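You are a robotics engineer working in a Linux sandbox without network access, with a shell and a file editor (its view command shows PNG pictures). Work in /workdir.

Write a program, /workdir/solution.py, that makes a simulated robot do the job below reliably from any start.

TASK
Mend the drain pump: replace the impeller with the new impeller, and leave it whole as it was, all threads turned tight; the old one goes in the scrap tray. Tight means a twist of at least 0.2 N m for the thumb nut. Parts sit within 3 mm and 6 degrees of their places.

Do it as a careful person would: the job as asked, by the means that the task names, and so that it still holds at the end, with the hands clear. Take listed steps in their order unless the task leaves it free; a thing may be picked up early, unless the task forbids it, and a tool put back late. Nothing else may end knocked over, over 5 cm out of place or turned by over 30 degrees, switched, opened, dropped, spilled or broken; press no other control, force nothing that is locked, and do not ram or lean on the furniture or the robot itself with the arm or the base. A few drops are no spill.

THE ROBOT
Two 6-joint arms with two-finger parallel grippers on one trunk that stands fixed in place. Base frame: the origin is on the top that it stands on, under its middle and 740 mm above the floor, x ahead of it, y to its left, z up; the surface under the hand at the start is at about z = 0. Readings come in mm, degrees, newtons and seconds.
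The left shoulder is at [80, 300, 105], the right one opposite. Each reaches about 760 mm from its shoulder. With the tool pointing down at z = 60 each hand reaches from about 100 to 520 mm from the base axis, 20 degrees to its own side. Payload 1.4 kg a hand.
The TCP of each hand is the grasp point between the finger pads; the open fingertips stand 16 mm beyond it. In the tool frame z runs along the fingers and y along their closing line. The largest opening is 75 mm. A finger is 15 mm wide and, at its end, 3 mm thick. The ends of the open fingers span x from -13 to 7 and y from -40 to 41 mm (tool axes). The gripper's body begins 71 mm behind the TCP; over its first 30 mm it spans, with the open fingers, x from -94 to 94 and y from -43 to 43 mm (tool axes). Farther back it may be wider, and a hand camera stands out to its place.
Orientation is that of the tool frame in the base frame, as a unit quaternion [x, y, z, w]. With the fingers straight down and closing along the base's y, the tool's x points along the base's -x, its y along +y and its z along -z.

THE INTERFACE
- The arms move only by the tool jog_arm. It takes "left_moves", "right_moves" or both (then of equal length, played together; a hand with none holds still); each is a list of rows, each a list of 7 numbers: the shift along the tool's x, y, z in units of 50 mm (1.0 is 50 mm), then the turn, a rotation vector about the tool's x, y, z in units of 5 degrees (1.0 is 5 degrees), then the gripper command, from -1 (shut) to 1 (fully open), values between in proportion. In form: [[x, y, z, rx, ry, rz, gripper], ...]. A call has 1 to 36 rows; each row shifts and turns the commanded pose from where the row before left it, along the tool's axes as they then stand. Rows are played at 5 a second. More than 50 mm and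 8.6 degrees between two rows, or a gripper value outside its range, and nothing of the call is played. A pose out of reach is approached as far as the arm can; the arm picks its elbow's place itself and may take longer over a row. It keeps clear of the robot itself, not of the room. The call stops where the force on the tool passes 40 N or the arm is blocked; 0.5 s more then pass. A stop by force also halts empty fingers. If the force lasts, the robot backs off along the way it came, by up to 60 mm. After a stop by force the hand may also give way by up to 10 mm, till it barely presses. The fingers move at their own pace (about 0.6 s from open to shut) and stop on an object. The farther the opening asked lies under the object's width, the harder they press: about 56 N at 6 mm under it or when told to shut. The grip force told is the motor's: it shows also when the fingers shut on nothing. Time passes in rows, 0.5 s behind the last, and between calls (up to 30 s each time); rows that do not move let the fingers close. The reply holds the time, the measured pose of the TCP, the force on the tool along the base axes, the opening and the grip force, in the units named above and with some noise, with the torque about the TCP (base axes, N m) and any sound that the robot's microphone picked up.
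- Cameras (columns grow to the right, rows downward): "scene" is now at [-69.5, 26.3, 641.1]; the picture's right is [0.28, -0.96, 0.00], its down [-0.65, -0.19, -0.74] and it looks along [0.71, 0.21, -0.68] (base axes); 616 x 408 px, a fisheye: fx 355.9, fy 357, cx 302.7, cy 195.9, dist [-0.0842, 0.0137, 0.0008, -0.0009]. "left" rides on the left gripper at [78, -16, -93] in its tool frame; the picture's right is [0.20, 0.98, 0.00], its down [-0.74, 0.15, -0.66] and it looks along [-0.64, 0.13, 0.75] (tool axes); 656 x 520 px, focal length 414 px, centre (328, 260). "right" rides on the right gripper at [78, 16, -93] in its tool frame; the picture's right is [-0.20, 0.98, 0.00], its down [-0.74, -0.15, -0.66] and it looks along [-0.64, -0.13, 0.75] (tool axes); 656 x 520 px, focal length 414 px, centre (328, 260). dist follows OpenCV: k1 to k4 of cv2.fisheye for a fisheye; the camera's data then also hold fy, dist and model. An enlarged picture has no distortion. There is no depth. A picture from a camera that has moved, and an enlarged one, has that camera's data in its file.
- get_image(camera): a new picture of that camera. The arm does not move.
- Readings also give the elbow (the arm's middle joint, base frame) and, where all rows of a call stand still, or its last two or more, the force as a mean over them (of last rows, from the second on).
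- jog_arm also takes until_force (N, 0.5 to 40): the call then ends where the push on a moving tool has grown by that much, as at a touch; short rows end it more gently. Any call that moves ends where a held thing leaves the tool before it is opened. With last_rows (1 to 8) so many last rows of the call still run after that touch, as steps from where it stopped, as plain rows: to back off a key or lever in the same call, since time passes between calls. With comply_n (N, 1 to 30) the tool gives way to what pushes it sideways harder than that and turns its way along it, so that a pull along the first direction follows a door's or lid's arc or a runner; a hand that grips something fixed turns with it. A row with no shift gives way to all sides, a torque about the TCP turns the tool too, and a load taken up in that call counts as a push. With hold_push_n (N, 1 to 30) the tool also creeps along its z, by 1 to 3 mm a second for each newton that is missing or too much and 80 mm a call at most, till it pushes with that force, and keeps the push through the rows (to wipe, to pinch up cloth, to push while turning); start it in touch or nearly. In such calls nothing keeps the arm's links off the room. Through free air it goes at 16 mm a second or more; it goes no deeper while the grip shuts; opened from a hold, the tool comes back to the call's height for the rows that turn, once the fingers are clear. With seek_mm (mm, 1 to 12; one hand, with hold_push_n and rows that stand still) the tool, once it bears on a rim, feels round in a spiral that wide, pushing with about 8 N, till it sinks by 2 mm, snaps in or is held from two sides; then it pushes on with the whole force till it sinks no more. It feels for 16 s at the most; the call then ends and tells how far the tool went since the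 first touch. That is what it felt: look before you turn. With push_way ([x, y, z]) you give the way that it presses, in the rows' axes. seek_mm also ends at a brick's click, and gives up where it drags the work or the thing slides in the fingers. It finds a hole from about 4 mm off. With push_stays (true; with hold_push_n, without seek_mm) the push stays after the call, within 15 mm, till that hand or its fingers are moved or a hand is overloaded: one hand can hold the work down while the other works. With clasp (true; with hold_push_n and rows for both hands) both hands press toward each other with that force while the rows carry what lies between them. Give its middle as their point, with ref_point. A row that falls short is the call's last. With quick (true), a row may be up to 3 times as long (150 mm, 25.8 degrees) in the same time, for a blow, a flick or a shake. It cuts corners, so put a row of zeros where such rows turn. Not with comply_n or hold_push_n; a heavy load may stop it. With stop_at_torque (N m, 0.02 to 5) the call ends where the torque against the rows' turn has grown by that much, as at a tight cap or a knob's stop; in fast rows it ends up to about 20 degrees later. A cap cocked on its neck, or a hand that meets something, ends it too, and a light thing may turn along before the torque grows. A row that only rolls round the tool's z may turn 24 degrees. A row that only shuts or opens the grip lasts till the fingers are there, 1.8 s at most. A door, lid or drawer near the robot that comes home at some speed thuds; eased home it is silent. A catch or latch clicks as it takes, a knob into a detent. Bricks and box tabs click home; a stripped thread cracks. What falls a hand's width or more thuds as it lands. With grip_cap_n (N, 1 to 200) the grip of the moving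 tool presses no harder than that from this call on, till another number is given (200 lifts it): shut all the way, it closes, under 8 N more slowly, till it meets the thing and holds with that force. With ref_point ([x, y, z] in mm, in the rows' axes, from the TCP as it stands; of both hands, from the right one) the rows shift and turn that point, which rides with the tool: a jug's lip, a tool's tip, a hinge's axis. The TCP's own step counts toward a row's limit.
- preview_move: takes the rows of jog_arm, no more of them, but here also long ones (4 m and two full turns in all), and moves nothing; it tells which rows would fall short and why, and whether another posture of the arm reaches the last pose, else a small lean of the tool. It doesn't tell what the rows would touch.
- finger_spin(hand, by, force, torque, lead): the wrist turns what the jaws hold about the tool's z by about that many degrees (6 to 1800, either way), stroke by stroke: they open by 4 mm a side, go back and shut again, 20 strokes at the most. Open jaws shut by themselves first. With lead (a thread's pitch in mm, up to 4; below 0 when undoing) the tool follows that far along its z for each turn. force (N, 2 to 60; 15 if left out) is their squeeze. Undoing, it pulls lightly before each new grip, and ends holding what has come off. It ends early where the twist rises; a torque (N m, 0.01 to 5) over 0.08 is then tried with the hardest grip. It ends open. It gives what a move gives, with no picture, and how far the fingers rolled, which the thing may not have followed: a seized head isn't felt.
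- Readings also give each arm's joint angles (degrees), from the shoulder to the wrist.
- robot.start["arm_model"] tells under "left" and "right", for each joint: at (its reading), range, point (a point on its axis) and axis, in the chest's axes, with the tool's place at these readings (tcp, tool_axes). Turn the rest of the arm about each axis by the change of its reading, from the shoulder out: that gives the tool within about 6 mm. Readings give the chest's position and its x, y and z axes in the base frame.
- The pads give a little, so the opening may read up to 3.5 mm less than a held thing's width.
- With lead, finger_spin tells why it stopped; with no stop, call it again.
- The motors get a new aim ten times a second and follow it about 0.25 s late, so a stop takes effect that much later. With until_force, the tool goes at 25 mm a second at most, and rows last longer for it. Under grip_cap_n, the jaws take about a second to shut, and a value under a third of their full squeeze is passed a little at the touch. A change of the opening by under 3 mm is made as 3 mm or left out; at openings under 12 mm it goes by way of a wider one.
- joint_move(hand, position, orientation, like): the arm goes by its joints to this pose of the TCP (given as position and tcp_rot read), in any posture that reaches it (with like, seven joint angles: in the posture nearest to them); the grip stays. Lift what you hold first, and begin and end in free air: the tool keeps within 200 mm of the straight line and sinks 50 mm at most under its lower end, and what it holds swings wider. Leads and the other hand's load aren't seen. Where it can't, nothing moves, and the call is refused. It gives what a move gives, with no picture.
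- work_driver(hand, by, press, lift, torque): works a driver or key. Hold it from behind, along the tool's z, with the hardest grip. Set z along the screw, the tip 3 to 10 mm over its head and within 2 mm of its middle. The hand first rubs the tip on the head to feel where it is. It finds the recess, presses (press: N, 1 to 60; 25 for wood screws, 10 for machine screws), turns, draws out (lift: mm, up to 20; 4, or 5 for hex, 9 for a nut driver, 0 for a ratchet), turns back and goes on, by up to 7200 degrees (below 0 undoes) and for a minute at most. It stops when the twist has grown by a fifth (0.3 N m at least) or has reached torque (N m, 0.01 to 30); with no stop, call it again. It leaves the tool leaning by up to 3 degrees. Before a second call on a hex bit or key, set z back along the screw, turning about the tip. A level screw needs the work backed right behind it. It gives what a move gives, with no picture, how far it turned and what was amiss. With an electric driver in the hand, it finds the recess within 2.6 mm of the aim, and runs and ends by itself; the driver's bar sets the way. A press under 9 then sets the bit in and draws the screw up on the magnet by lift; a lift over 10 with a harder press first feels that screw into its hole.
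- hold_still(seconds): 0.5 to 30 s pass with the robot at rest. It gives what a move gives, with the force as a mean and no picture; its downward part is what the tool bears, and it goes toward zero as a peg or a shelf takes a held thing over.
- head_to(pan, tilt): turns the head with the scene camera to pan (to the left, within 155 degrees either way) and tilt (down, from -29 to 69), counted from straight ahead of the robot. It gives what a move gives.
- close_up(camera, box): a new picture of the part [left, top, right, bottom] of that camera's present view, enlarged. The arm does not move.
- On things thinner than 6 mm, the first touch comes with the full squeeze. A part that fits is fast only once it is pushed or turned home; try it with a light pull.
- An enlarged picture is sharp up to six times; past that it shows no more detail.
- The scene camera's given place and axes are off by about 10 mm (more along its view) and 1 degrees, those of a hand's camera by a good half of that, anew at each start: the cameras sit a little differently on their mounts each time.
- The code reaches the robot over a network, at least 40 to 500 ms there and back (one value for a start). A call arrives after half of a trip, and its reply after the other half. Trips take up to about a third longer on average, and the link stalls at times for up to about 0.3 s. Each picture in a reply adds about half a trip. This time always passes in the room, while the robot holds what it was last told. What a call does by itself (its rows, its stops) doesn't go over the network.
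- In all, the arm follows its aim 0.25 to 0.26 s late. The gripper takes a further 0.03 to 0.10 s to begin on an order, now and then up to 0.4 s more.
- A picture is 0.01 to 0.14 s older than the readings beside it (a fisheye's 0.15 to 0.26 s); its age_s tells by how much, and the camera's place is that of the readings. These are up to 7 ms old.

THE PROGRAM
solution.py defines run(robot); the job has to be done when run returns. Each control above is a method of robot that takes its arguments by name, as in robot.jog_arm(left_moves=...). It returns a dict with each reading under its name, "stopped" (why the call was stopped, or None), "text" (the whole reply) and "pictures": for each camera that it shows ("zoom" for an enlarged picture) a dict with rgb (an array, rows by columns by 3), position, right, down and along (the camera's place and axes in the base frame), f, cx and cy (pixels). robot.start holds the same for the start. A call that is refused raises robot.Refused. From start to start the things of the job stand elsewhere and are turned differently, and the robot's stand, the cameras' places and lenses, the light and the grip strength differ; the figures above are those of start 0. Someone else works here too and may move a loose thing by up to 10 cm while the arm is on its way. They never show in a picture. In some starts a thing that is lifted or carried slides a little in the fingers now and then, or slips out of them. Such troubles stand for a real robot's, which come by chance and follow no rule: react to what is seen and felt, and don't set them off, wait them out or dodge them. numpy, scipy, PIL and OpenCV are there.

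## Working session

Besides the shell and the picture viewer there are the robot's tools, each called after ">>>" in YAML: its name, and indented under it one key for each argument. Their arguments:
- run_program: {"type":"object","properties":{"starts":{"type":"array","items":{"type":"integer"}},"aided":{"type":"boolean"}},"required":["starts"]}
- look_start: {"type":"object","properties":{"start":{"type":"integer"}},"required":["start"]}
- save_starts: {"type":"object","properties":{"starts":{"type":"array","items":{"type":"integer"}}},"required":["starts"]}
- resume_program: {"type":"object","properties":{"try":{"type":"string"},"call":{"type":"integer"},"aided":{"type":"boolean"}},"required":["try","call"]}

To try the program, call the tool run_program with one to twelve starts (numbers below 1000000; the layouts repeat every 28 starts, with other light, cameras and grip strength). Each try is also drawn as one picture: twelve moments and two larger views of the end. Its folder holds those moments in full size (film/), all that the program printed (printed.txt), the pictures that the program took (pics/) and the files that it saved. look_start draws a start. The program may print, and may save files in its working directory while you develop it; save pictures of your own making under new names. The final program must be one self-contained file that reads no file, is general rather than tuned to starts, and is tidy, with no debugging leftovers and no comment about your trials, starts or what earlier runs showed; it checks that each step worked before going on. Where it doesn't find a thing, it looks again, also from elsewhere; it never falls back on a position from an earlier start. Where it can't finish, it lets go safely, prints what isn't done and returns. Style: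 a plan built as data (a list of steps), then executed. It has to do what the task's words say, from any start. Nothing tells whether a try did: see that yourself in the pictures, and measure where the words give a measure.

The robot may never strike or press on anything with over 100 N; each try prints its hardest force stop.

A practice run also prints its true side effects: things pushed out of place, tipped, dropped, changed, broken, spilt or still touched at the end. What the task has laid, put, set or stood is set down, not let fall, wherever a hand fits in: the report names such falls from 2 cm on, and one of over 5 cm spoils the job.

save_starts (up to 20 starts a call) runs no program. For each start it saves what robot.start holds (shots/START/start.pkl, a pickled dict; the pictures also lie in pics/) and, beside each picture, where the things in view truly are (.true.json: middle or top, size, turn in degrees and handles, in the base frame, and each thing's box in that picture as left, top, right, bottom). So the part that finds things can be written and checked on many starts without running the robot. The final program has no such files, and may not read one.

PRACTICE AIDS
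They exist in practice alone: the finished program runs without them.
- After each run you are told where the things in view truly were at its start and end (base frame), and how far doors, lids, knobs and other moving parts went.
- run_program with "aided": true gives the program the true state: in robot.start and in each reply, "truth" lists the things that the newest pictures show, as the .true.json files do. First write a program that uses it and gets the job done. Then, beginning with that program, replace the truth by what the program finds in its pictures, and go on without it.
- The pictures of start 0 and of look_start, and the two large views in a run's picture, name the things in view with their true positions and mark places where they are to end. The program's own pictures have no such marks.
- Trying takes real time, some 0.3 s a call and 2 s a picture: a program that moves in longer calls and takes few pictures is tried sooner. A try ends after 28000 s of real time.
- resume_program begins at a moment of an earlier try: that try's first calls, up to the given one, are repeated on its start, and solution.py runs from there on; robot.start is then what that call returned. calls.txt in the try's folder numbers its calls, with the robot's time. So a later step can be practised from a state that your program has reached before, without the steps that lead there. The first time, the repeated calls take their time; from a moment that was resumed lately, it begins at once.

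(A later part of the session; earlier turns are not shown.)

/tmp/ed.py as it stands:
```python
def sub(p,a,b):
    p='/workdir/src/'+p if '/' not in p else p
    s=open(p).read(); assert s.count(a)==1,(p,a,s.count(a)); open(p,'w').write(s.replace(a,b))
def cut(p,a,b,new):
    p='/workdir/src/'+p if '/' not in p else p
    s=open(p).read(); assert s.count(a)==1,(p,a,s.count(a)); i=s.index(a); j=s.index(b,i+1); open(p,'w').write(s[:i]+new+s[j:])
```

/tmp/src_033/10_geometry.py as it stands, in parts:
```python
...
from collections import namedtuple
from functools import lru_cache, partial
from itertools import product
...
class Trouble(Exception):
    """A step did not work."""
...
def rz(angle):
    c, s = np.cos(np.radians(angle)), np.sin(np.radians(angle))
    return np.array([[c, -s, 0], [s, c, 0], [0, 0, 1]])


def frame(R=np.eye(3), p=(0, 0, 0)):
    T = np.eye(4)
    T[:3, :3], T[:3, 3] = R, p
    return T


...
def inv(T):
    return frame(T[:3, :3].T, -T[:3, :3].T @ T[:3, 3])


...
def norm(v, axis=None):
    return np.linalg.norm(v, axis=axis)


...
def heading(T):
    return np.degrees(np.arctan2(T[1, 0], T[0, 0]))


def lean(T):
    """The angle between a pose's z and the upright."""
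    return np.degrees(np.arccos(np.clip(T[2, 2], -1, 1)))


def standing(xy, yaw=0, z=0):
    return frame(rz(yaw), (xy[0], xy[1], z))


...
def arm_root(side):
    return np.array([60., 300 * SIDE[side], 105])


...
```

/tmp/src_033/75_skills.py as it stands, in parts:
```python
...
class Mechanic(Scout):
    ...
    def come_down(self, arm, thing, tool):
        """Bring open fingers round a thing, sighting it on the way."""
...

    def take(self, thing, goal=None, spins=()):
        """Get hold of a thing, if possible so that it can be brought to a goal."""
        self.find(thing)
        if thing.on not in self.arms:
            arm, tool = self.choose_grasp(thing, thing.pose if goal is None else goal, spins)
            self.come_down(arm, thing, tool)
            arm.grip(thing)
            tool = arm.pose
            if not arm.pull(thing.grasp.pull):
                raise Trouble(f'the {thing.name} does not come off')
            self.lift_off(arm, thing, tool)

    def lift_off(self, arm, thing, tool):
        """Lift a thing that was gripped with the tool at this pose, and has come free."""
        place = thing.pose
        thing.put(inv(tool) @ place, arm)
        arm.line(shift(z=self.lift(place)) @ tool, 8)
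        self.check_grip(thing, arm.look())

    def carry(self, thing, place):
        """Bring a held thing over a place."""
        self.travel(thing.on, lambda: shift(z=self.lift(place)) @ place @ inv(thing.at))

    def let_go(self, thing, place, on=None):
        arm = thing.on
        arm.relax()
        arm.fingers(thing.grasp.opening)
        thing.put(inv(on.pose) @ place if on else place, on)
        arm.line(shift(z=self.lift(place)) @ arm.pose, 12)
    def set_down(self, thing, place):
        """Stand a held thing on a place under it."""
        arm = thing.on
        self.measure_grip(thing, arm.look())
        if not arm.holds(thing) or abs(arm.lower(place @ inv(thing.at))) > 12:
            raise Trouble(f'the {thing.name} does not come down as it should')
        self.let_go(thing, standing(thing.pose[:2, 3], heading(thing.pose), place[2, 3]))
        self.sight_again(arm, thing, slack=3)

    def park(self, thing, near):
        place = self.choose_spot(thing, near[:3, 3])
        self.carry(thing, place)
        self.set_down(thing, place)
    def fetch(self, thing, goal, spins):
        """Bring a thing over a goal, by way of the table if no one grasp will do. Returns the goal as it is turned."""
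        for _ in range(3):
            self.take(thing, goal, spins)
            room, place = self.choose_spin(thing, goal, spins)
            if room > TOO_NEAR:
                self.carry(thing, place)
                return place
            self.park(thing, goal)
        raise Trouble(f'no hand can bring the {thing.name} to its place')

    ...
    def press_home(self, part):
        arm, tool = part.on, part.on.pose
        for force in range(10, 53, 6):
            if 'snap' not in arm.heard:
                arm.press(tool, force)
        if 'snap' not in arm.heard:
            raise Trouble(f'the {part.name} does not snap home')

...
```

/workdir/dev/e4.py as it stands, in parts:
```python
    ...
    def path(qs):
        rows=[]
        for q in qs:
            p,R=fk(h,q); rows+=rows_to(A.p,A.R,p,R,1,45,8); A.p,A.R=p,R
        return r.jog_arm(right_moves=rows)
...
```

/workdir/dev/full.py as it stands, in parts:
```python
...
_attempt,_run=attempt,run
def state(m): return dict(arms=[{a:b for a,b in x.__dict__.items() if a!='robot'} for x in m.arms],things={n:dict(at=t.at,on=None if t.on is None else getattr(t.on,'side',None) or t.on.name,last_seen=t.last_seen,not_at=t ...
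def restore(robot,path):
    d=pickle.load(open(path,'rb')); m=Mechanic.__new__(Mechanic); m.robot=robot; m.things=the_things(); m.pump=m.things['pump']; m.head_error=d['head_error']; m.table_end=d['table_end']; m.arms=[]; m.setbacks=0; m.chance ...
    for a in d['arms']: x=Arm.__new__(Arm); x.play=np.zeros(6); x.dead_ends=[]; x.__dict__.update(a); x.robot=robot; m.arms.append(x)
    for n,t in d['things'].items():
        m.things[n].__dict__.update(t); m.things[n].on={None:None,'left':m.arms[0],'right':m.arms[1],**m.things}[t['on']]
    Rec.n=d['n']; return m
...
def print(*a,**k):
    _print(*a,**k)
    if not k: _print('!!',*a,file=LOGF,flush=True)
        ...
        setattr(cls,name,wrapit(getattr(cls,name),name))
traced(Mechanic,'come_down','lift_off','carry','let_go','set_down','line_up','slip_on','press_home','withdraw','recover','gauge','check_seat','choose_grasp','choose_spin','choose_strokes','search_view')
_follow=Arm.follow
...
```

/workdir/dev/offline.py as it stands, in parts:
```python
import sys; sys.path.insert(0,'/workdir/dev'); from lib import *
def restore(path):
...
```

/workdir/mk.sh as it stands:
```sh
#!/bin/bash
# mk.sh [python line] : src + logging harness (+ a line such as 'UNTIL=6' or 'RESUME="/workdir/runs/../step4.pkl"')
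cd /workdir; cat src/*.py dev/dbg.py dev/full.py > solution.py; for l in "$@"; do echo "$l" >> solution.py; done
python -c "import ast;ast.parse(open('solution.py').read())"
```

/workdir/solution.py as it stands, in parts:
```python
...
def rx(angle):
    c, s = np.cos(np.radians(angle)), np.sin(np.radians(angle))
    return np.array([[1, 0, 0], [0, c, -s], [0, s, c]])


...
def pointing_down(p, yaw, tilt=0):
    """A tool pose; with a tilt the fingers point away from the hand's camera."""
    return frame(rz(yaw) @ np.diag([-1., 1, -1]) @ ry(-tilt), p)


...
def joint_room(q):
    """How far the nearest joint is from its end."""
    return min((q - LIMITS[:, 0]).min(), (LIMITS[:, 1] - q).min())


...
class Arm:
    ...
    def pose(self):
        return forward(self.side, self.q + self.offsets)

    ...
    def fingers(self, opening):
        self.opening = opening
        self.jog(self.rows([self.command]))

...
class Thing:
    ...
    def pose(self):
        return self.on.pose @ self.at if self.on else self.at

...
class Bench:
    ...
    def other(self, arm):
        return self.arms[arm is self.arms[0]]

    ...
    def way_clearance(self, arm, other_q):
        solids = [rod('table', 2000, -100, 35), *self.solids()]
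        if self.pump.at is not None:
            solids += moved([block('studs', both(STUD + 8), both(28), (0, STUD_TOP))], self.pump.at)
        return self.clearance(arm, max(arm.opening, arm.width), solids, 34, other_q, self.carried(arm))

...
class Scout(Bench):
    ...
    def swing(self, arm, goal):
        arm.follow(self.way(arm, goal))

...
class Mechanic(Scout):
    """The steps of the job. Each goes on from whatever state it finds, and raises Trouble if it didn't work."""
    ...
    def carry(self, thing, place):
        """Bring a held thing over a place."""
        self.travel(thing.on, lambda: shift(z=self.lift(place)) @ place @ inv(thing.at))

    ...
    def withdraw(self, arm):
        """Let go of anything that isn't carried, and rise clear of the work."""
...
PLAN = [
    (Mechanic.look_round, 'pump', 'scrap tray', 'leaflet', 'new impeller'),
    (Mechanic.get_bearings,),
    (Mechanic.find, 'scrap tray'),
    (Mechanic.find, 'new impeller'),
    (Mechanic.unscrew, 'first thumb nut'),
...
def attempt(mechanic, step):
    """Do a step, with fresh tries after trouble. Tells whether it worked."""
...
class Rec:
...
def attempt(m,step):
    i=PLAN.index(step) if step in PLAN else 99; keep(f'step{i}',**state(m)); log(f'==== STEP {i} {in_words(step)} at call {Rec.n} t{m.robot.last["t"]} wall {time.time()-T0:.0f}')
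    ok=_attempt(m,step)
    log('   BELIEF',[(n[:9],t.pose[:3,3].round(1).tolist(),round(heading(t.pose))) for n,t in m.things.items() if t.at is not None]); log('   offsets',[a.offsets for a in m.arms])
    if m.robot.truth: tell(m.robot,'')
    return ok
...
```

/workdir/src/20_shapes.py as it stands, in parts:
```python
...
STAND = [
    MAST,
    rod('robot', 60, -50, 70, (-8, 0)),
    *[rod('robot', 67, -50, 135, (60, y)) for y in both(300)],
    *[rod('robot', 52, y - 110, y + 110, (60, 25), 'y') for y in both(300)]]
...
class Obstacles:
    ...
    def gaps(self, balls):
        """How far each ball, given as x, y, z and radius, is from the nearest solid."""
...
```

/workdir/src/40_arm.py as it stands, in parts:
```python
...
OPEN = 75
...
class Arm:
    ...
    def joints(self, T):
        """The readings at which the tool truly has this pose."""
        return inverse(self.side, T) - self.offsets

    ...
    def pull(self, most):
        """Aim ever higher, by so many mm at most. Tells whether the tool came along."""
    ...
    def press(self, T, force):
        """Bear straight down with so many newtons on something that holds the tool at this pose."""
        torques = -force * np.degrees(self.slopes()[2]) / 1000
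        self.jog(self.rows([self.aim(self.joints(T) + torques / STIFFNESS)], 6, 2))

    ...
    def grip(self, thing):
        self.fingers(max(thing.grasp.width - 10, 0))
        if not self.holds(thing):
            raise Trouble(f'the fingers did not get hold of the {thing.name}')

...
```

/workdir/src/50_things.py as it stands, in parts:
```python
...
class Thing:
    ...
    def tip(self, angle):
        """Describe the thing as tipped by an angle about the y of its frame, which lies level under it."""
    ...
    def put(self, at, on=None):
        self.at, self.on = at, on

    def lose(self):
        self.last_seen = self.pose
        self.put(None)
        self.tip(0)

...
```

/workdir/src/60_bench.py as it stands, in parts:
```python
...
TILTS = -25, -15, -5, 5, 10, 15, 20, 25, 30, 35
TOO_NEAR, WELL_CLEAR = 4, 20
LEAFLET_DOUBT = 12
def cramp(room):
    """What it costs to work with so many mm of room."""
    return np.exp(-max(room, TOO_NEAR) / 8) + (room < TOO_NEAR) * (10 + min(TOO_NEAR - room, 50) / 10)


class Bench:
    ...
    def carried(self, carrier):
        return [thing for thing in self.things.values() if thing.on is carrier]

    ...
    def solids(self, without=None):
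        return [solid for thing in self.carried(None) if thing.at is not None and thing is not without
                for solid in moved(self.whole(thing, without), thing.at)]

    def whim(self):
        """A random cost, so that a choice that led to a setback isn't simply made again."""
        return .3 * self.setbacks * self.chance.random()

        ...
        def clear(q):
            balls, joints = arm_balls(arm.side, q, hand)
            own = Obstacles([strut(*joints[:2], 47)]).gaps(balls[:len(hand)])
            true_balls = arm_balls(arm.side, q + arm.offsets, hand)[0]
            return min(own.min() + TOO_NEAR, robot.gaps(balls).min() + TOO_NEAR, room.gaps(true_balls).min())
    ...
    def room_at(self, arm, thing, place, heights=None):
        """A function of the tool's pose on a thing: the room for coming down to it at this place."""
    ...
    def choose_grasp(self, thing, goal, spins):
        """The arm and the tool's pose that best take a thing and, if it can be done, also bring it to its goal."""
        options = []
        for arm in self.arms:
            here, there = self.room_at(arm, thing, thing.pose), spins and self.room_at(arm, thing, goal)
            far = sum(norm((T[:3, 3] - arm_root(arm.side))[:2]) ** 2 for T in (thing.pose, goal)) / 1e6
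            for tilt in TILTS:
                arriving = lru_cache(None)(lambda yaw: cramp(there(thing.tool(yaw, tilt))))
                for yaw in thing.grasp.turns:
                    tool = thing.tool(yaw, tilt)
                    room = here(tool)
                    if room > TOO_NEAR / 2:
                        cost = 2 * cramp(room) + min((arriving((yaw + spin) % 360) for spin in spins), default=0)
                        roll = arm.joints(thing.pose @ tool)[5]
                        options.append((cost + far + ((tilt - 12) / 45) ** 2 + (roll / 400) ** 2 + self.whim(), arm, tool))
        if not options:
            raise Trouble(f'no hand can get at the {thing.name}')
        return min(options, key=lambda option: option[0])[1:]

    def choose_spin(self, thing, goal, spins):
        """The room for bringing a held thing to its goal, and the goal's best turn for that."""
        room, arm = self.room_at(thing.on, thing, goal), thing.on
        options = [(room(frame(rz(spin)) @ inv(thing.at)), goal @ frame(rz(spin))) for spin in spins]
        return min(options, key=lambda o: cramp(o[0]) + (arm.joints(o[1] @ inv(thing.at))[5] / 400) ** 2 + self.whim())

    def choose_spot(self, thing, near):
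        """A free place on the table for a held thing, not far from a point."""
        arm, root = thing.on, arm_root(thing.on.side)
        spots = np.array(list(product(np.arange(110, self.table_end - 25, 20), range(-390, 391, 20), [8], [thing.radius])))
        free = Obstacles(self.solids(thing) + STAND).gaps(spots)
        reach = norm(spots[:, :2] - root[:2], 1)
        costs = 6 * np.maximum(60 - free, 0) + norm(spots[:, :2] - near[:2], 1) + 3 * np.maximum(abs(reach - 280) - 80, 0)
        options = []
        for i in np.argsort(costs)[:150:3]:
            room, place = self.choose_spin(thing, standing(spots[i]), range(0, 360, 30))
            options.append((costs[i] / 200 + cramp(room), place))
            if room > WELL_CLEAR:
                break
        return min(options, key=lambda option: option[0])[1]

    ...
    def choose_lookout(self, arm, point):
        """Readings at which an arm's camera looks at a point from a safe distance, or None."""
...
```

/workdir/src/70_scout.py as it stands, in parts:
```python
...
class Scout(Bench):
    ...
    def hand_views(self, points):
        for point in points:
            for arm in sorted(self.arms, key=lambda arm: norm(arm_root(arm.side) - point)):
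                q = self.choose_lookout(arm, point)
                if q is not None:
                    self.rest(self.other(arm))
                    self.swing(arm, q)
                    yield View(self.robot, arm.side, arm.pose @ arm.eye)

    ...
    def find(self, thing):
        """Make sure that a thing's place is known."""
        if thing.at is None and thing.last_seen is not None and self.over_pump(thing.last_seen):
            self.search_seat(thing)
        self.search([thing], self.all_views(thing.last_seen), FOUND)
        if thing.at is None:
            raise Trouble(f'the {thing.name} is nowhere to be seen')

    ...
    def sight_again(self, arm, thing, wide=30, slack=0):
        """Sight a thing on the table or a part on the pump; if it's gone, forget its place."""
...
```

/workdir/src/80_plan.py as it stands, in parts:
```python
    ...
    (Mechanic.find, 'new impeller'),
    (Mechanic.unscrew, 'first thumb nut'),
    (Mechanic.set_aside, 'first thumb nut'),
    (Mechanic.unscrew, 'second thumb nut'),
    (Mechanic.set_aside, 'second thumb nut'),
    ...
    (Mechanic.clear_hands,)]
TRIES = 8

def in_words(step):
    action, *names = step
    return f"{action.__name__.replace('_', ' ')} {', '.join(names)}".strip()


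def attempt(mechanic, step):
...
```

View /tmp/m.png

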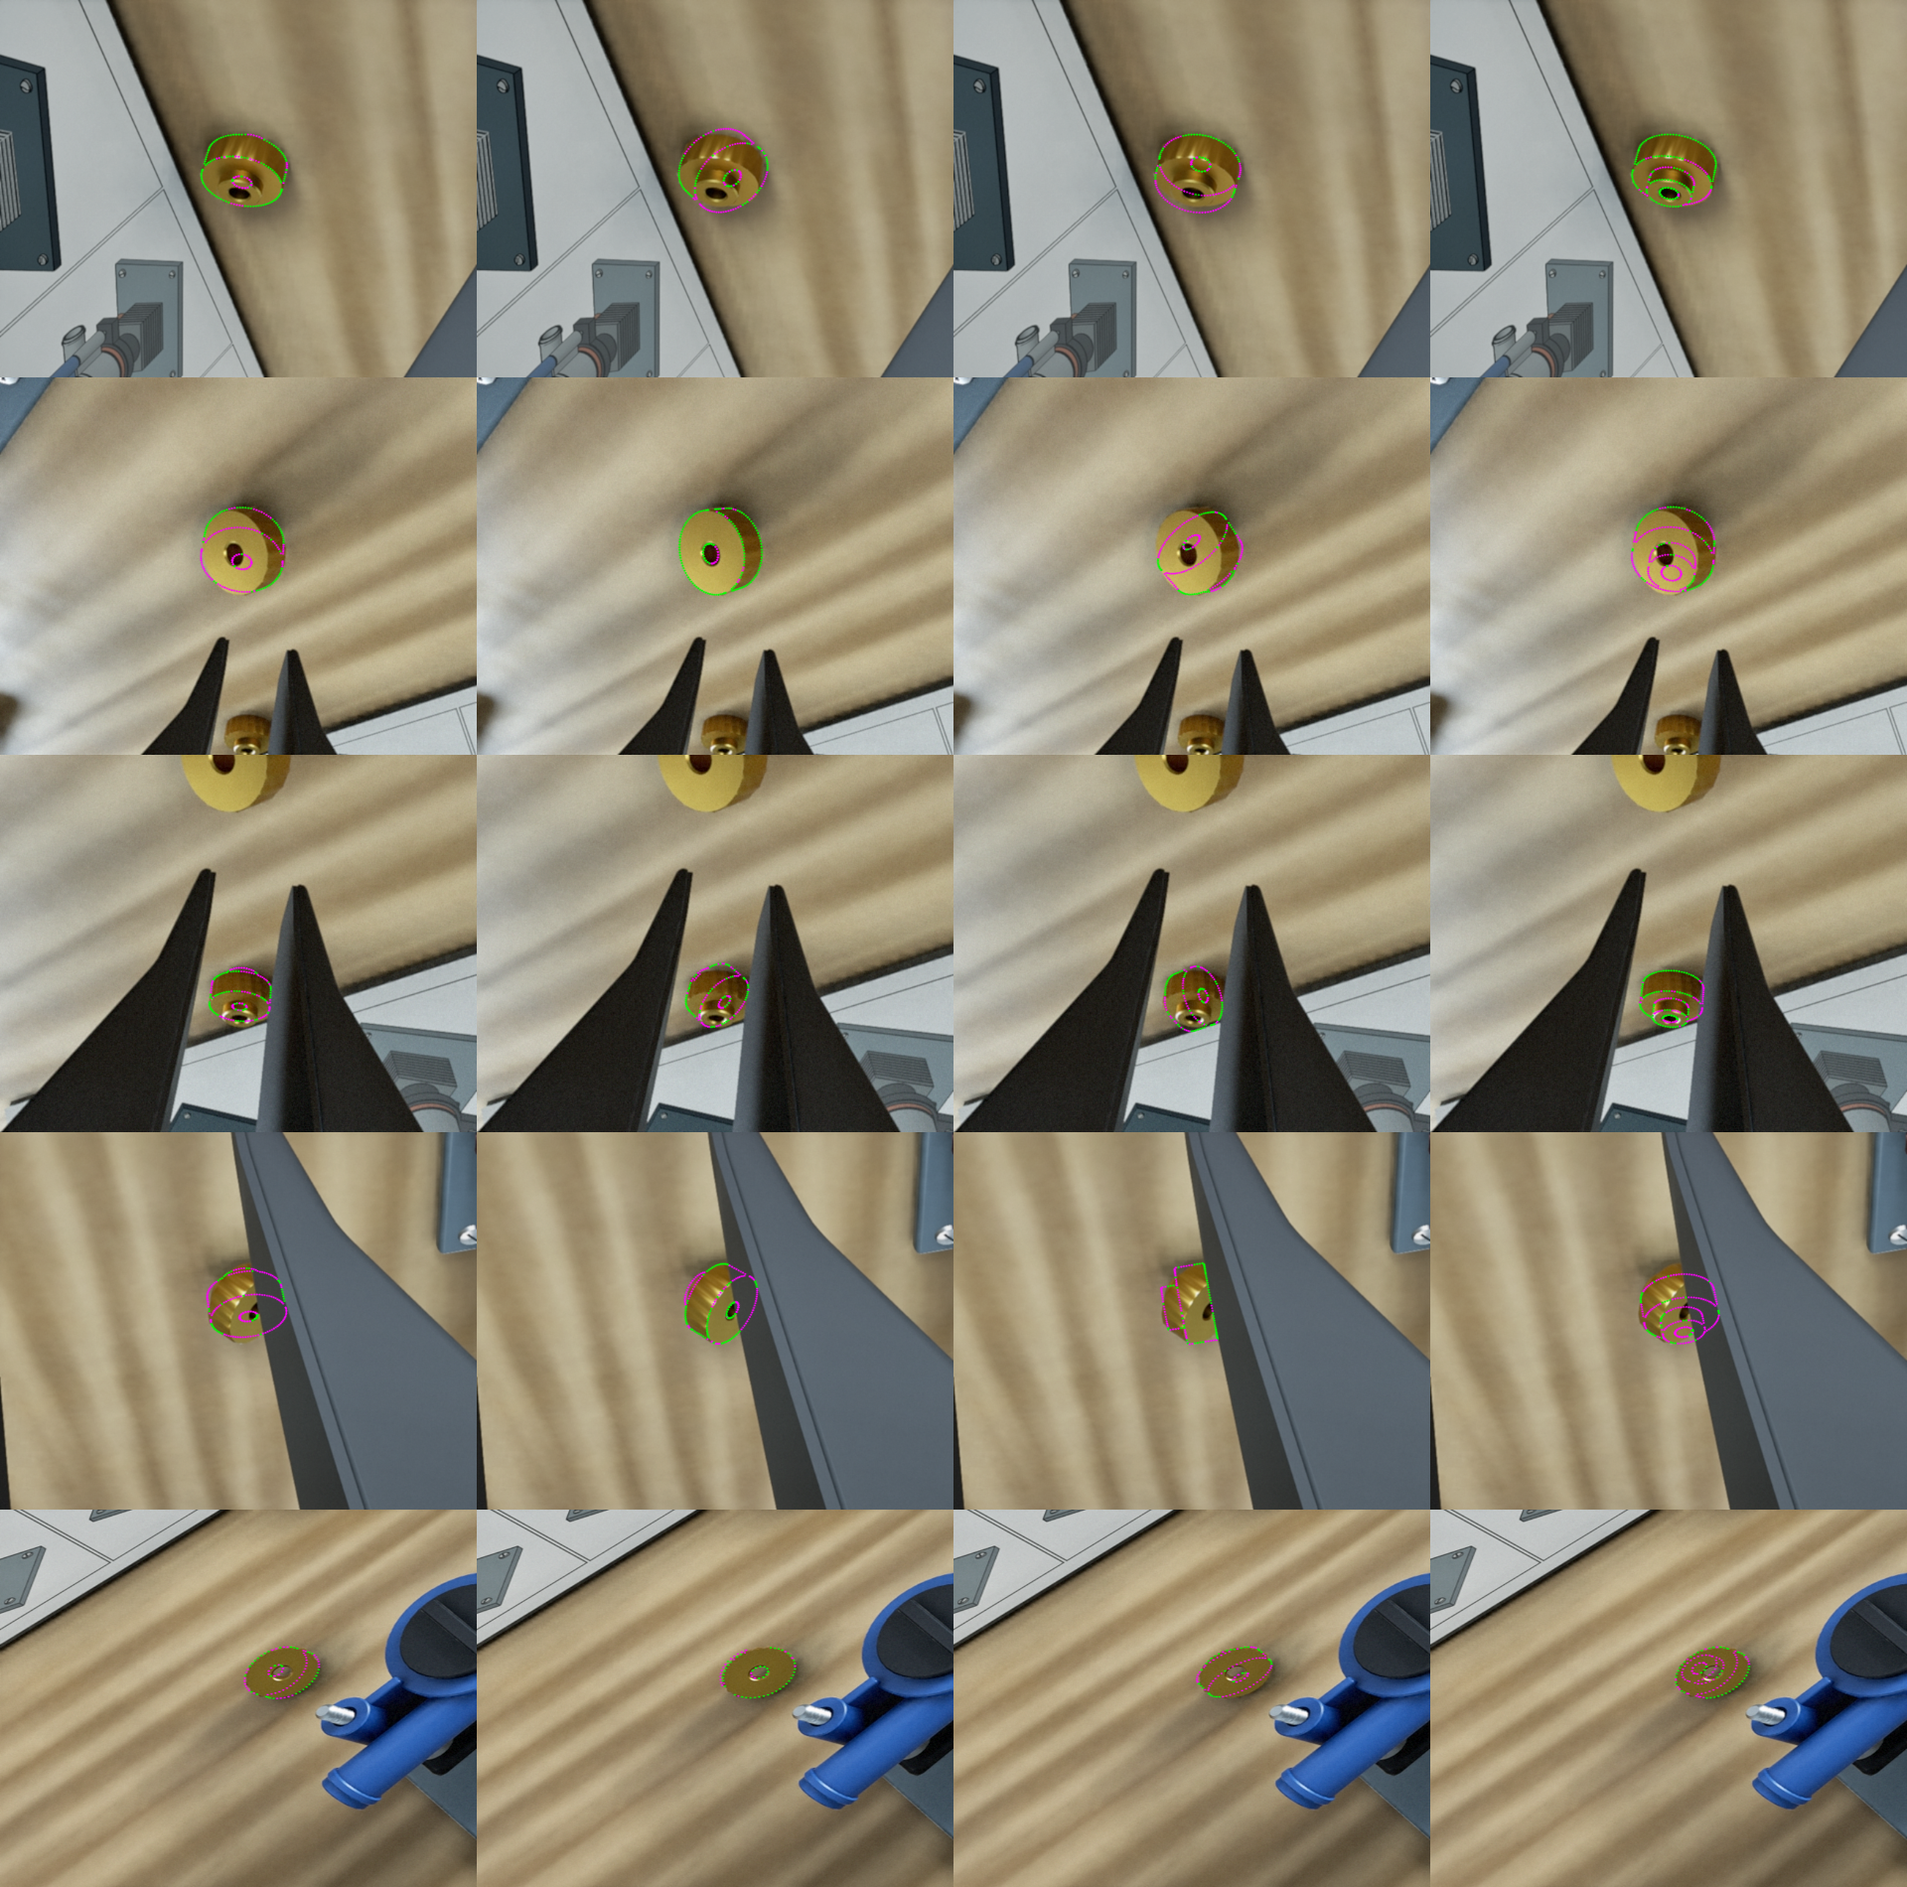

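```bash
cd /workdir && PYTHONPATH=dev python - <<'E'
from ed import *
sub('60_bench.py',"TOO_NEAR, WELL_CLEAR","TILT_ENDS = -33, 41  # beyond these the hand meets the table\nTOO_NEAR, WELL_CLEAR")
sub('60_bench.py',"    def choose_spin(self",'''    def choose_righting(self, thing):
        """How to take a fallen thing: its place, the arm, the tool's pose, and how far that hand can turn it back."""
        options = []
        for arm, spin in product(self.arms, range(0, 180, 20) if thing.tipped == 180 else [0]):
            place = thing.pose @ frame(rz(spin))
            here = self.room_at(arm, thing, place)
            for (yaw, end), tilt in product(zip((180, 0), TILT_ENDS), np.linspace(*TILT_ENDS, 5)):
                tool, turn = thing.tool(yaw, tilt), min(thing.tipped, abs(end - tilt))
                room = here(tool)
                if room > TOO_NEAR / 2:
                    options.append((2 * cramp(room) - turn / 15 + (tilt / 100) ** 2 + self.whim(), place, arm, tool, turn))
        if not options:
            raise Trouble(f'no hand can get at the fallen {thing.name}')
        return min(options, key=lambda option: option[0])[1:]

    def choose_spin(self''')
cut('60_bench.py',"    def choose_spot(self","        options = []\n        for i in np.argsort",'''    def choose_spot(self, thing, near, arms):
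        """A free place on the table for a held thing, not far from a point, and handy for these arms."""
        spots = np.array(list(product(np.arange(110, self.table_end - 25, 20), range(-390, 391, 20), [8], [thing.radius])))
        free = Obstacles(self.solids(thing) + STAND).gaps(spots)
        reaches = np.array([norm(spots[:, :2] - arm_root(arm.side)[:2], 1) for arm in arms])
        costs = norm(spots[:, :2] - near[:2], 1) + 6 * np.maximum(60 - free, 0)
        costs += 3 * np.maximum(abs(reaches - 280) - 80, 0).sum(0) + 1000 * (free < 10)
''')
sub('70_scout.py',"""                q = self.choose_lookout(arm, point)
                if q is not None:
                    self.rest""","""                arm.opening = arm.opening if self.carried(arm) else OPEN
                q = self.choose_lookout(arm, point)
                if q is not None:
                    self.rest""")
cut('75_skills.py',"    def take(self","    def lift_off(",'''    def take(self, thing, goal=None, spins=()):
        """Get hold of a thing, if possible so that it can be brought to a goal."""
        self.stand_up(thing)
        if thing.on not in self.arms:
            self.pick_up(thing, *self.choose_grasp(thing, thing.pose if goal is None else goal, spins))

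    def stand_up(self, thing):
        """Find a thing and, if it has fallen over, turn it back as far at a time as the table lets a hand tilt."""
        for _ in range(5):
            self.find(thing)
            if not thing.tipped:
                return
            if not thing.on:
                thing.at, arm, tool, turn = self.choose_righting(thing)
                self.pick_up(thing, arm, tool)
                thing.tip(thing.tipped - turn)
            self.park(thing, thing.pose)
        raise Trouble(f'the {thing.name} does not stay upright')

    def pick_up(self, thing, arm, tool):
        self.come_down(arm, thing, tool)
        arm.grip(thing)
        tool = arm.pose
        if not arm.pull(thing.grasp.pull):
            raise Trouble(f'the {thing.name} does not come off')
        self.lift_off(arm, thing, tool)

''')
sub('75_skills.py',"""        self.sight_again(arm, thing, slack=3)

    def park(self, thing, near):
        place = self.choose_spot(thing, near[:3, 3])
""","""        if thing.tipped:
            thing.lose()
        else:
            self.sight_again(arm, thing, slack=3)

    def park(self, thing, near, for_both=False):
        place = self.choose_spot(thing, near[:3, 3], self.arms if for_both else [thing.on])
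""")
sub('75_skills.py',"""        for _ in range(3):
            self.take(thing, goal, spins)""","""        for again in range(3):
            self.take(thing, goal, spins)""")
sub('75_skills.py',"            self.park(thing, goal)\n","            self.park(thing, goal, for_both=again > 0)\n")
sub('75_skills.py',"""        for force in range(10, 53, 6):
            if 'snap' not in arm.heard:
                arm.press(tool, force)
""","""        with suppress(Trouble):
            for force in range(10, 53, 6):
                if 'snap' not in arm.heard:
                    arm.press(tool, force)
""")
sub('10_geometry.py',"from functools","from contextlib import suppress\nfrom functools")
sub('80_plan.py',"""    action, *names = step
    for setbacks""","""    action, *names = step
    for arm in mechanic.arms:
        arm.dead_ends.clear()
    for setbacks""")
sub('80_plan.py',"TRIES = 8","TRIES = 12")
sub('/workdir/dev/full.py',"last_seen=t.last_seen,not_at=t.not_at)","last_seen=t.last_seen,not_at=t.not_at,tipped=t.tipped)")
sub('/workdir/dev/full.py',"        m.things[n].__dict__.update(t);","        m.things[n].tip(t.get('tipped',0)); m.things[n].__dict__.update(t);")
sub('/workdir/dev/offline.py',"        m.things[n].__dict__.update(t);","        m.things[n].tip(t.get('tipped',0)); m.things[n].__dict__.update(t);")
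sub('/workdir/dev/full.py',"'choose_strokes','search_view')","'choose_strokes','search_view','choose_righting','stand_up')")
E
cat > /tmp/t41.py <<'E'
import sys; sys.path.insert(0,'/workdir/dev')
from offline import *
m=restore('/workdir/runs/033_start41/step14.pkl')
for name,xy,h,a in ('first thumb nut',(312,72),-169,44),('second thumb nut',(403,-13),-24,180),('second thumb nut',(303,-113),-24,180),('second thumb nut',(303,-113),24,90):
    t=m.things[name]; t.put(None); t.tip(a); t.put(standing(xy,h)); t0=time.time()
    place,arm,tool,turn=m.choose_righting(t); print(name,a,t.grasp,arm.side,heading(place),tool[:3,3],lean(tool),turn,time.time()-t0)
    t.put(inv(tool),arm); t.tip(t.tipped-turn); print(' new tool',inv(t.at)[:3,3],lean(inv(t.at)))
    p=m.choose_spot(t,place[:3,3],[arm]); print(' spot',p[:3,3],heading(p),m.room_at(arm,t,p)(inv(t.at)),arm.joints(p@inv(t.at)),time.time()-t0)
    t.put(None); t.tip(0)
E
python /tmp/t41.py
```

```text
first thumb nut 44 Grasp(tips=np.float64(4.274992346454791), width=25.4, opening=42.4, turns=(0, 180), pull=14) left -169.0 [ 0.87 -0.   23.45] 165.49999999999997 18.5 0.039675235748291016
 new tool [-2.72 -0.   23.14] 147.00000000000003
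 spot [330. 110.   0.] -90.00000000000001 47.80730953747672 [ 12.29   9.8  131.71  29.1   56.08 103.04] 0.09284257888793945
second thumb nut 180 Grasp(tips=1.5, width=25.4, opening=42.4, turns=(0, 180), pull=14) right -4.000000000000004 [-8.29  0.   20.2 ] 157.5 18.5 0.3094511032104492
 new tool [-12.73   0.    20.51] 139.0
 spot [330. -50.   0.] 119.99999999999999 21.35414638788354 [ 26.94  25.5  101.09  55.44  46.64 -93.64] 0.34468913078308105
second thumb nut 180 Grasp(tips=1.5, width=25.4, opening=42.4, turns=(0, 180), pull=14) left 95.99999999999999 [10.89 -0.   18.63] 139.0 74.0 0.3151998519897461
 new tool [-10.24  -0.    27.8 ] 147.00000000000003
 spot [330.  70.   0.] -90.00000000000001 20.326559540383528 [ 18.68   9.99 130.39  26.35  57.18 110.42] 0.34668564796447754Traceback (most recent call last):
  File "/tmp/t41.py", line 6, in <module>
    place,arm,tool,turn=m.choose_righting(t); print(name,a,t.grasp,arm.side,heading(place),tool[:3,3],lean(tool),turn,time.time()-t0)
                        ~~~~~~~~~~~~~~~~~^^^
  File "src", line 1019, in choose_righting
lib.Trouble: no hand can get at the fallen second thumb nut
```

```bash
cd /workdir && cat > dev/drop.py <<'E'

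def drop(m,t):
    m.take(t); arm=t.on; rng=np.random.default_rng(Rec.n)
    place=m.choose_spot(t,np.array([300,0,0.]),m.arms); m.carry(t,place)
    for _ in range(60):
        T=pointing_down([*place[:2,3],rng.uniform(70,110)],heading(arm.pose)-180+rng.uniform(-40,40),rng.uniform(-10,40))@frame(rx(rng.uniform(-60,60)))
        q=arm.joints(T)
        if joint_room(q)>4 and m.way_clearance(arm,m.other(arm).q)(q)>20: m.swing(arm,q); break
    arm.fingers(50); t.lose(); m.robot.hold_still(seconds=1); m.withdraw(arm)
def run(robot):
    r=Rec(robot); m=Mechanic(r)
    for step in PLAN[:6]:
        if not attempt(m,step): print('GAVE UP'); return
    for name in ['first thumb nut','new impeller']*3+['first thumb nut']:
        if not attempt(m,(drop,name)): return
        if not attempt(m,(Mechanic.find,name)): return
        t=m.things[name]; tr=lambda:[(x['centre'],x['tilt']) for x in r.truth if x['name']==name.replace('first ','') and x['centre'][2]<60]
        print(name,'seen tipped',t.tipped,t.pose[:2,3].round(),'truth',tr())
        ok=attempt(m,(Mechanic.stand_up,name)); print('   stood up',ok,'truth',tr())
        if not ok: return
E
./mk.sh; cat dev/drop.py >> solution.py
```

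```text
(no output)
```

>>> run_program:
  starts: [0,1,3,4,8,11]
  aided: true

```text
start 0: the program ran to its end; ended at 369 s after 153 calls; force stops 0; side effects: none; picture: runs/034_start0/film.png
truly, at the start (base frame, mm): pump volute middle [250.0, 44.0, 80.0], turned -90.0 degrees; lint chamber middle [250.0, 57.0, 112.0], turned -90.0 degrees; new impeller middle [130.0, -131.0, 12.0], turned -48.0 degrees; thumb nut middle [250.0, 96.0, 132.0], turned -90.0 degrees; thumb nut middle [250.0, 4.0, 132.0], turned -90.0 degrees; scrap top [269.0, -249.0, 4.0], turned -51.0 degrees; scrap tray middle [269.0, -249.0, 11.0], turned -51.0 degrees; pump leaflet middle [521.0, 12.0, 133.0], turned -94.0 degrees
truly, at the end (base frame, mm): pump volute middle [250.0, 44.0, 80.0], turned -90.0 degrees; lint chamber middle [250.0, 57.0, 112.0], turned -90.0 degrees; new impeller middle [130.0, -131.0, 12.0], turned -48.0 degrees; thumb nut middle [46.0, -186.0, 13.0], turned -128.0 degrees; thumb nut middle [250.0, 4.0, 132.0], turned -90.0 degrees; scrap top [269.0, -249.0, 4.0], turned -51.0 degrees; scrap tray middle [269.0, -249.0, 11.0], turned -51.0 degrees
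first thumb nut seen tipped 90 [-214. -401.] truth [([46.0, -185.0, 13.0], 89)]
stand up first thumb nut: the first thumb nut is not where it was
stand up first thumb nut: no hand can get at the fallen first thumb nut
stand up first thumb nut: no hand can get at the fallen first thumb nut
stand up first thumb nut: no hand can get at the fallen first thumb nut
stand up first thumb nut: no hand can get at the fallen first thumb nut
stand up first thumb nut: no hand can get at the fallen first thumb nut
stand up first thumb nut: no hand can get at the fallen first thumb nut
stand up first thumb nut: no hand can get at the fallen first thumb nut
stand up first thumb nut: no hand can get at the fallen first thumb nut
stand up first thumb nut: no hand can get at the fallen first thumb nut
stand up first thumb nut: no hand can get at the fallen first thumb nut
stand up first thumb nut: no hand can get at the fallen first thumb nut
   stood up False truth [([46.0, -186.0, 13.0], 90)]

start 1: the program ran to its end; ended at 3543 s after 978 calls; force stops 0; side effects: none; picture: runs/034_start1/film.png
truly, at the start (base frame, mm): seal ring middle [250.0, 50.0, 62.0], turned -90.0 degrees; pump volute middle [250.0, 44.0, 80.0], turned -90.0 degrees; lint chamber middle [250.0, 57.0, 112.0], turned -90.0 degrees; new impeller middle [84.0, 70.0, 12.0], turned -54.0 degrees; thumb nut middle [250.0, 96.0, 132.0], turned -90.0 degrees; thumb nut middle [250.0, 4.0, 132.0], turned -90.0 degrees; scrap top [252.0, -119.0, 4.0], turned -104.0 degrees; scrap tray middle [252.0, -119.0, 11.0], turned -104.0 degrees; pump leaflet middle [527.0, 80.0, 133.0], turned -80.0 degrees
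truly, at the end (base frame, mm): seal ring middle [250.0, 50.0, 63.0], turned -90.0 degrees; pump volute middle [250.0, 44.0, 80.0], turned -90.0 degrees; lint chamber middle [250.0, 57.0, 112.0], turned -90.0 degrees; new impeller middle [107.0, -64.0, 12.0], turned -53.0 degrees; thumb nut middle [210.0, 96.0, 19.0], turned 149.0 degrees; thumb nut middle [250.0, 4.0, 132.0], turned -90.0 degrees; scrap top [252.0, -119.0, 4.0], turned -104.0 degrees; scrap tray middle [252.0, -119.0, 11.0], turned -104.0 degrees; pump leaflet middle [527.0, 80.0, 133.0], turned -80.0 degrees
first thumb nut seen tipped 0 [122.  17.] truth [([116.0, 28.0, 8.0], 180)]
   stood up True truth [([116.0, 28.0, 8.0], 180)]
drop new impeller: the new impeller is not where it was
new impeller seen tipped 0 [158. -99.] truth [([154.0, -89.0, 12.0], 0)]
   stood up True truth [([154.0, -89.0, 12.0], 0)]
first thumb nut seen tipped 180 [140.  20.] truth []
stand up first thumb nut: the left arm has no clear way
   stood up True truth [([126.0, 103.0, 8.0], 0)]
new impeller seen tipped 127 [147. -52.] truth [([132.0, -47.0, 13.0], 127)]
   stood up True truth [([109.0, -64.0, 13.0], 127)]
first thumb nut seen tipped 0 [148.  22.] truth [([131.0, 22.0, 8.0], 0)]
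   stood up True truth [([131.0, 22.0, 8.0], 0)]
drop new impeller: the new impeller is not where it was
drop new impeller: the left arm cannot go on this way
drop new impeller: the new impeller does not stay upright
drop new impeller: the new impeller is not where it was
new impeller seen tipped 0 [106. -64.] truth [([107.0, -64.0, 12.0], 0)]
   stood up True truth [([107.0, -64.0, 12.0], 0)]
first thumb nut seen tipped 90 [200. 613.] truth [([210.0, 96.0, 19.0], 90)]
stand up first thumb nut: the first thumb nut is not where it was
stand up first thumb nut: the first thumb nut is not where it was
stand up first thumb nut: the first thumb nut is not where it was
stand up first thumb nut: the first thumb nut is not where it was
stand up first thumb nut: the first thumb nut is not where it was
stand up first thumb nut: no hand can get at the fallen first thumb nut
stand up first thumb nut: no hand can get at the fallen first thumb nut
stand up first thumb nut: no hand can get at the fallen first thumb nut
stand up first thumb nut: no hand can get at the fallen first thumb nut
stand up first thumb nut: no hand can get at the fallen first thumb nut
stand up first thumb nut: no hand can get at the fallen first thumb nut
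stand up first thumb nut: no hand can get at the fallen first thumb nut
   stood up False truth [([210.0, 96.0, 19.0], 90)]

start 3: the program ran to its end; ended at 1199 s after 484 calls; force stops 0; side effects: none; picture: runs/034_start3/film.png
truly, at the start (base frame, mm): seal ring middle [250.0, 50.0, 62.0], turned -90.0 degrees; pump volute middle [250.0, 44.0, 80.0], turned -90.0 degrees; lint chamber middle [250.0, 57.0, 112.0], turned -90.0 degrees; new impeller middle [46.0, -100.0, 12.0], turned 122.0 degrees; thumb nut middle [250.0, 96.0, 132.0], turned -90.0 degrees; thumb nut middle [250.0, 4.0, 132.0], turned -90.0 degrees; scrap top [152.0, -140.0, 4.0], turned 171.0 degrees; pump leaflet middle [503.0, 146.0, 133.0], turned -94.0 degrees; scrap tray middle [152.0, -140.0, 11.0], turned 171.0 degrees
truly, at the end (base frame, mm): seal ring middle [250.0, 50.0, 63.0], turned -90.0 degrees; pump volute middle [250.0, 44.0, 80.0], turned -90.0 degrees; lint chamber middle [250.0, 57.0, 112.0], turned -90.0 degrees; new impeller middle [135.0, 4.0, 12.0], turned -134.0 degrees; thumb nut middle [139.0, 50.0, 8.0], turned -89.0 degrees; thumb nut middle [250.0, 4.0, 132.0], turned -83.0 degrees; scrap top [149.0, -146.0, 4.0], turned 170.0 degrees; scrap tray middle [149.0, -146.0, 11.0], turned 170.0 degrees; pump leaflet middle [503.0, 146.0, 133.0], turned -94.0 degrees
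first thumb nut seen tipped 180 [163.  -8.] truth [([149.0, -5.0, 8.0], 180)]
stand up first thumb nut: the first thumb nut is not in the fingers as it should be
   stood up True truth [([312.0, -120.0, 8.0], 0)]
new impeller seen tipped 0 [147.  55.] truth [([142.0, 71.0, 12.0], 0)]
   stood up True truth [([142.0, 71.0, 12.0], 0)]
first thumb nut seen tipped 0 [224. -96.] truth []
   stood up True truth []
new impeller seen tipped 127 [91. 65.] truth [([142.0, 71.0, 12.0], 0)]
   stood up True truth [([142.0, 71.0, 12.0], 0)]
drop first thumb nut: the first thumb nut is not where it was
first thumb nut seen tipped 90 [147.  58.] truth [([135.0, 58.0, 13.0], 90)]
   stood up True truth [([117.0, 48.0, 8.0], 0)]
new impeller seen tipped 0 [142. -10.] truth [([135.0, 4.0, 12.0], 0)]
   stood up True truth [([135.0, 4.0, 12.0], 0)]
first thumb nut seen tipped 0 [147.  47.] truth [([139.0, 50.0, 8.0], 180)]
   stood up True truth [([139.0, 50.0, 8.0], 180)]

start 4: the program ran to its end; ended at 275 s after 139 calls; force stops 0; side effects: none; picture: runs/034_start4/film.png
truly, at the start (base frame, mm): seal ring middle [250.0, 0.0, 62.0], turned -90.0 degrees; pump volute middle [250.0, -6.0, 80.0], turned -90.0 degrees; lint chamber middle [250.0, 7.0, 112.0], turned -90.0 degrees; new impeller middle [96.0, -176.0, 12.0], turned -144.0 degrees; thumb nut middle [250.0, 46.0, 132.0], turned -90.0 degrees; thumb nut middle [250.0, -46.0, 132.0], turned -90.0 degrees; scrap top [277.0, -218.0, 4.0], turned -66.0 degrees; scrap tray middle [277.0, -218.0, 11.0], turned -66.0 degrees; pump leaflet middle [553.0, -126.0, 133.0], turned -84.0 degrees
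truly, at the end (base frame, mm): seal ring middle [250.0, 0.0, 63.0], turned -90.0 degrees; pump volute middle [250.0, -6.0, 80.0], turned -90.0 degrees; lint chamber middle [250.0, 7.0, 112.0], turned -90.0 degrees; new impeller middle [96.0, -176.0, 12.0], turned -144.0 degrees; thumb nut middle [167.0, -76.0, 10.0], turned 44.0 degrees; thumb nut middle [250.0, -46.0, 132.0], turned -90.0 degrees; scrap top [277.0, -218.0, 4.0], turned -66.0 degrees; scrap tray middle [277.0, -218.0, 11.0], turned -66.0 degrees
first thumb nut seen tipped 90 [492. 713.] truth [([167.0, -76.0, 10.0], 39)]
stand up first thumb nut: no hand can get at the fallen first thumb nut
stand up first thumb nut: no hand can get at the fallen first thumb nut
stand up first thumb nut: no hand can get at the fallen first thumb nut
stand up first thumb nut: no hand can get at the fallen first thumb nut
stand up first thumb nut: no hand can get at the fallen first thumb nut
stand up first thumb nut: no hand can get at the fallen first thumb nut
stand up first thumb nut: no hand can get at the fallen first thumb nut
stand up first thumb nut: no hand can get at the fallen first thumb nut
stand up first thumb nut: no hand can get at the fallen first thumb nut
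stand up first thumb nut: no hand can get at the fallen first thumb nut
stand up first thumb nut: no hand can get at the fallen first thumb nut
stand up first thumb nut: no hand can get at the fallen first thumb nut
   stood up False truth [([167.0, -76.0, 10.0], 39)]

start 8: the program ran to its end; ended at 1072 s after 329 calls; force stops 0; side effects: none; picture: runs/034_start8/film.png
truly, at the start (base frame, mm): pump volute middle [250.0, 44.0, 80.0], turned -90.0 degrees; lint chamber middle [250.0, 57.0, 112.0], turned -90.0 degrees; new impeller middle [82.0, -53.0, 12.0], turned 31.0 degrees; thumb nut middle [250.0, 96.0, 132.0], turned -90.0 degrees; thumb nut middle [250.0, 4.0, 132.0], turned -90.0 degrees; scrap top [251.0, -133.0, 4.0], turned -96.0 degrees; pump leaflet middle [512.0, 72.0, 133.0], turned -103.0 degrees; scrap tray middle [251.0, -133.0, 11.0], turned -96.0 degrees
truly, at the end (base frame, mm): seal ring middle [250.0, 50.0, 63.0], turned -90.0 degrees; pump volute middle [250.0, 44.0, 80.0], turned -90.0 degrees; lint chamber middle [250.0, 57.0, 112.0], turned -90.0 degrees; new impeller middle [135.0, -46.0, 12.0], turned -5.0 degrees; thumb nut middle [189.0, 6.0, 11.0], turned -156.0 degrees; thumb nut middle [250.0, 4.0, 132.0], turned -90.0 degrees; scrap top [251.0, -133.0, 4.0], turned -96.0 degrees; scrap tray middle [251.0, -133.0, 11.0], turned -96.0 degrees; pump leaflet middle [512.0, 72.0, 133.0], turned -103.0 degrees
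first thumb nut seen tipped 0 [131.  22.] truth [([133.0, 24.0, 8.0], 0)]
   stood up True truth [([133.0, 24.0, 8.0], 0)]
new impeller seen tipped 0 [139. -47.] truth [([140.0, -51.0, 12.0], 0)]
   stood up True truth [([140.0, -51.0, 12.0], 0)]
first thumb nut seen tipped 0 [138.  36.] truth [([135.0, 39.0, 8.0], 0)]
   stood up True truth [([135.0, 39.0, 8.0], 0)]
new impeller seen tipped 0 [139. -44.] truth [([135.0, -46.0, 12.0], 0)]
   stood up True truth [([135.0, -46.0, 12.0], 0)]
first thumb nut seen tipped 90 [193. 631.] truth [([189.0, 6.0, 11.0], 165)]
stand up first thumb nut: the first thumb nut is not where it was
stand up first thumb nut: no hand can get at the fallen first thumb nut
stand up first thumb nut: no hand can get at the fallen first thumb nut
stand up first thumb nut: no hand can get at the fallen first thumb nut
stand up first thumb nut: no hand can get at the fallen first thumb nut
stand up first thumb nut: no hand can get at the fallen first thumb nut
stand up first thumb nut: no hand can get at the fallen first thumb nut
stand up first thumb nut: no hand can get at the fallen first thumb nut
stand up first thumb nut: no hand can get at the fallen first thumb nut
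stand up first thumb nut: no hand can get at the fallen first thumb nut
stand up first thumb nut: no hand can get at the fallen first thumb nut
stand up first thumb nut: no hand can get at the fallen first thumb nut
   stood up False truth [([189.0, 6.0, 11.0], 165)]

start 11: the program ran to its end; ended at 372 s after 171 calls; force stops 0; side effects: none; picture: runs/034_start11/film.png
truly, at the start (base frame, mm): pump volute middle [250.0, 44.0, 80.0], turned -90.0 degrees; lint chamber middle [250.0, 57.0, 112.0], turned -90.0 degrees; new impeller middle [251.0, -79.0, 12.0], turned -7.0 degrees; thumb nut middle [250.0, 96.0, 132.0], turned -90.0 degrees; thumb nut middle [250.0, 4.0, 132.0], turned -90.0 degrees; scrap top [248.0, -233.0, 4.0], turned -79.0 degrees; scrap tray middle [248.0, -233.0, 11.0], turned -79.0 degrees; pump leaflet middle [413.0, 69.0, 133.0], turned -89.0 degrees
truly, at the end (base frame, mm): seal ring middle [250.0, 50.0, 63.0], turned -90.0 degrees; pump volute middle [250.0, 44.0, 80.0], turned -90.0 degrees; lint chamber middle [250.0, 57.0, 112.0], turned -90.0 degrees; new impeller middle [251.0, -79.0, 12.0], turned -7.0 degrees; thumb nut middle [129.0, -106.0, 8.0], turned 55.0 degrees; thumb nut middle [250.0, 4.0, 132.0], turned -90.0 degrees; scrap top [248.0, -233.0, 4.0], turned -79.0 degrees; pump leaflet middle [413.0, 69.0, 133.0], turned -89.0 degrees; scrap tray middle [248.0, -233.0, 11.0], turned -79.0 degrees
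first thumb nut seen tipped 90 [ 272. -611.] truth [([129.0, -106.0, 8.0], 180)]
stand up first thumb nut: the first thumb nut is not where it was
stand up first thumb nut: the first thumb nut is not where it was
stand up first thumb nut: no hand can get at the fallen first thumb nut
stand up first thumb nut: no hand can get at the fallen first thumb nut
stand up first thumb nut: no hand can get at the fallen first thumb nut
stand up first thumb nut: no hand can get at the fallen first thumb nut
stand up first thumb nut: no hand can get at the fallen first thumb nut
stand up first thumb nut: no hand can get at the fallen first thumb nut
stand up first thumb nut: no hand can get at the fallen first thumb nut
stand up first thumb nut: no hand can get at the fallen first thumb nut
stand up first thumb nut: no hand can get at the fallen first thumb nut
stand up first thumb nut: no hand can get at the fallen first thumb nut
   stood up False truth [([129.0, -106.0, 8.0], 180)]
```

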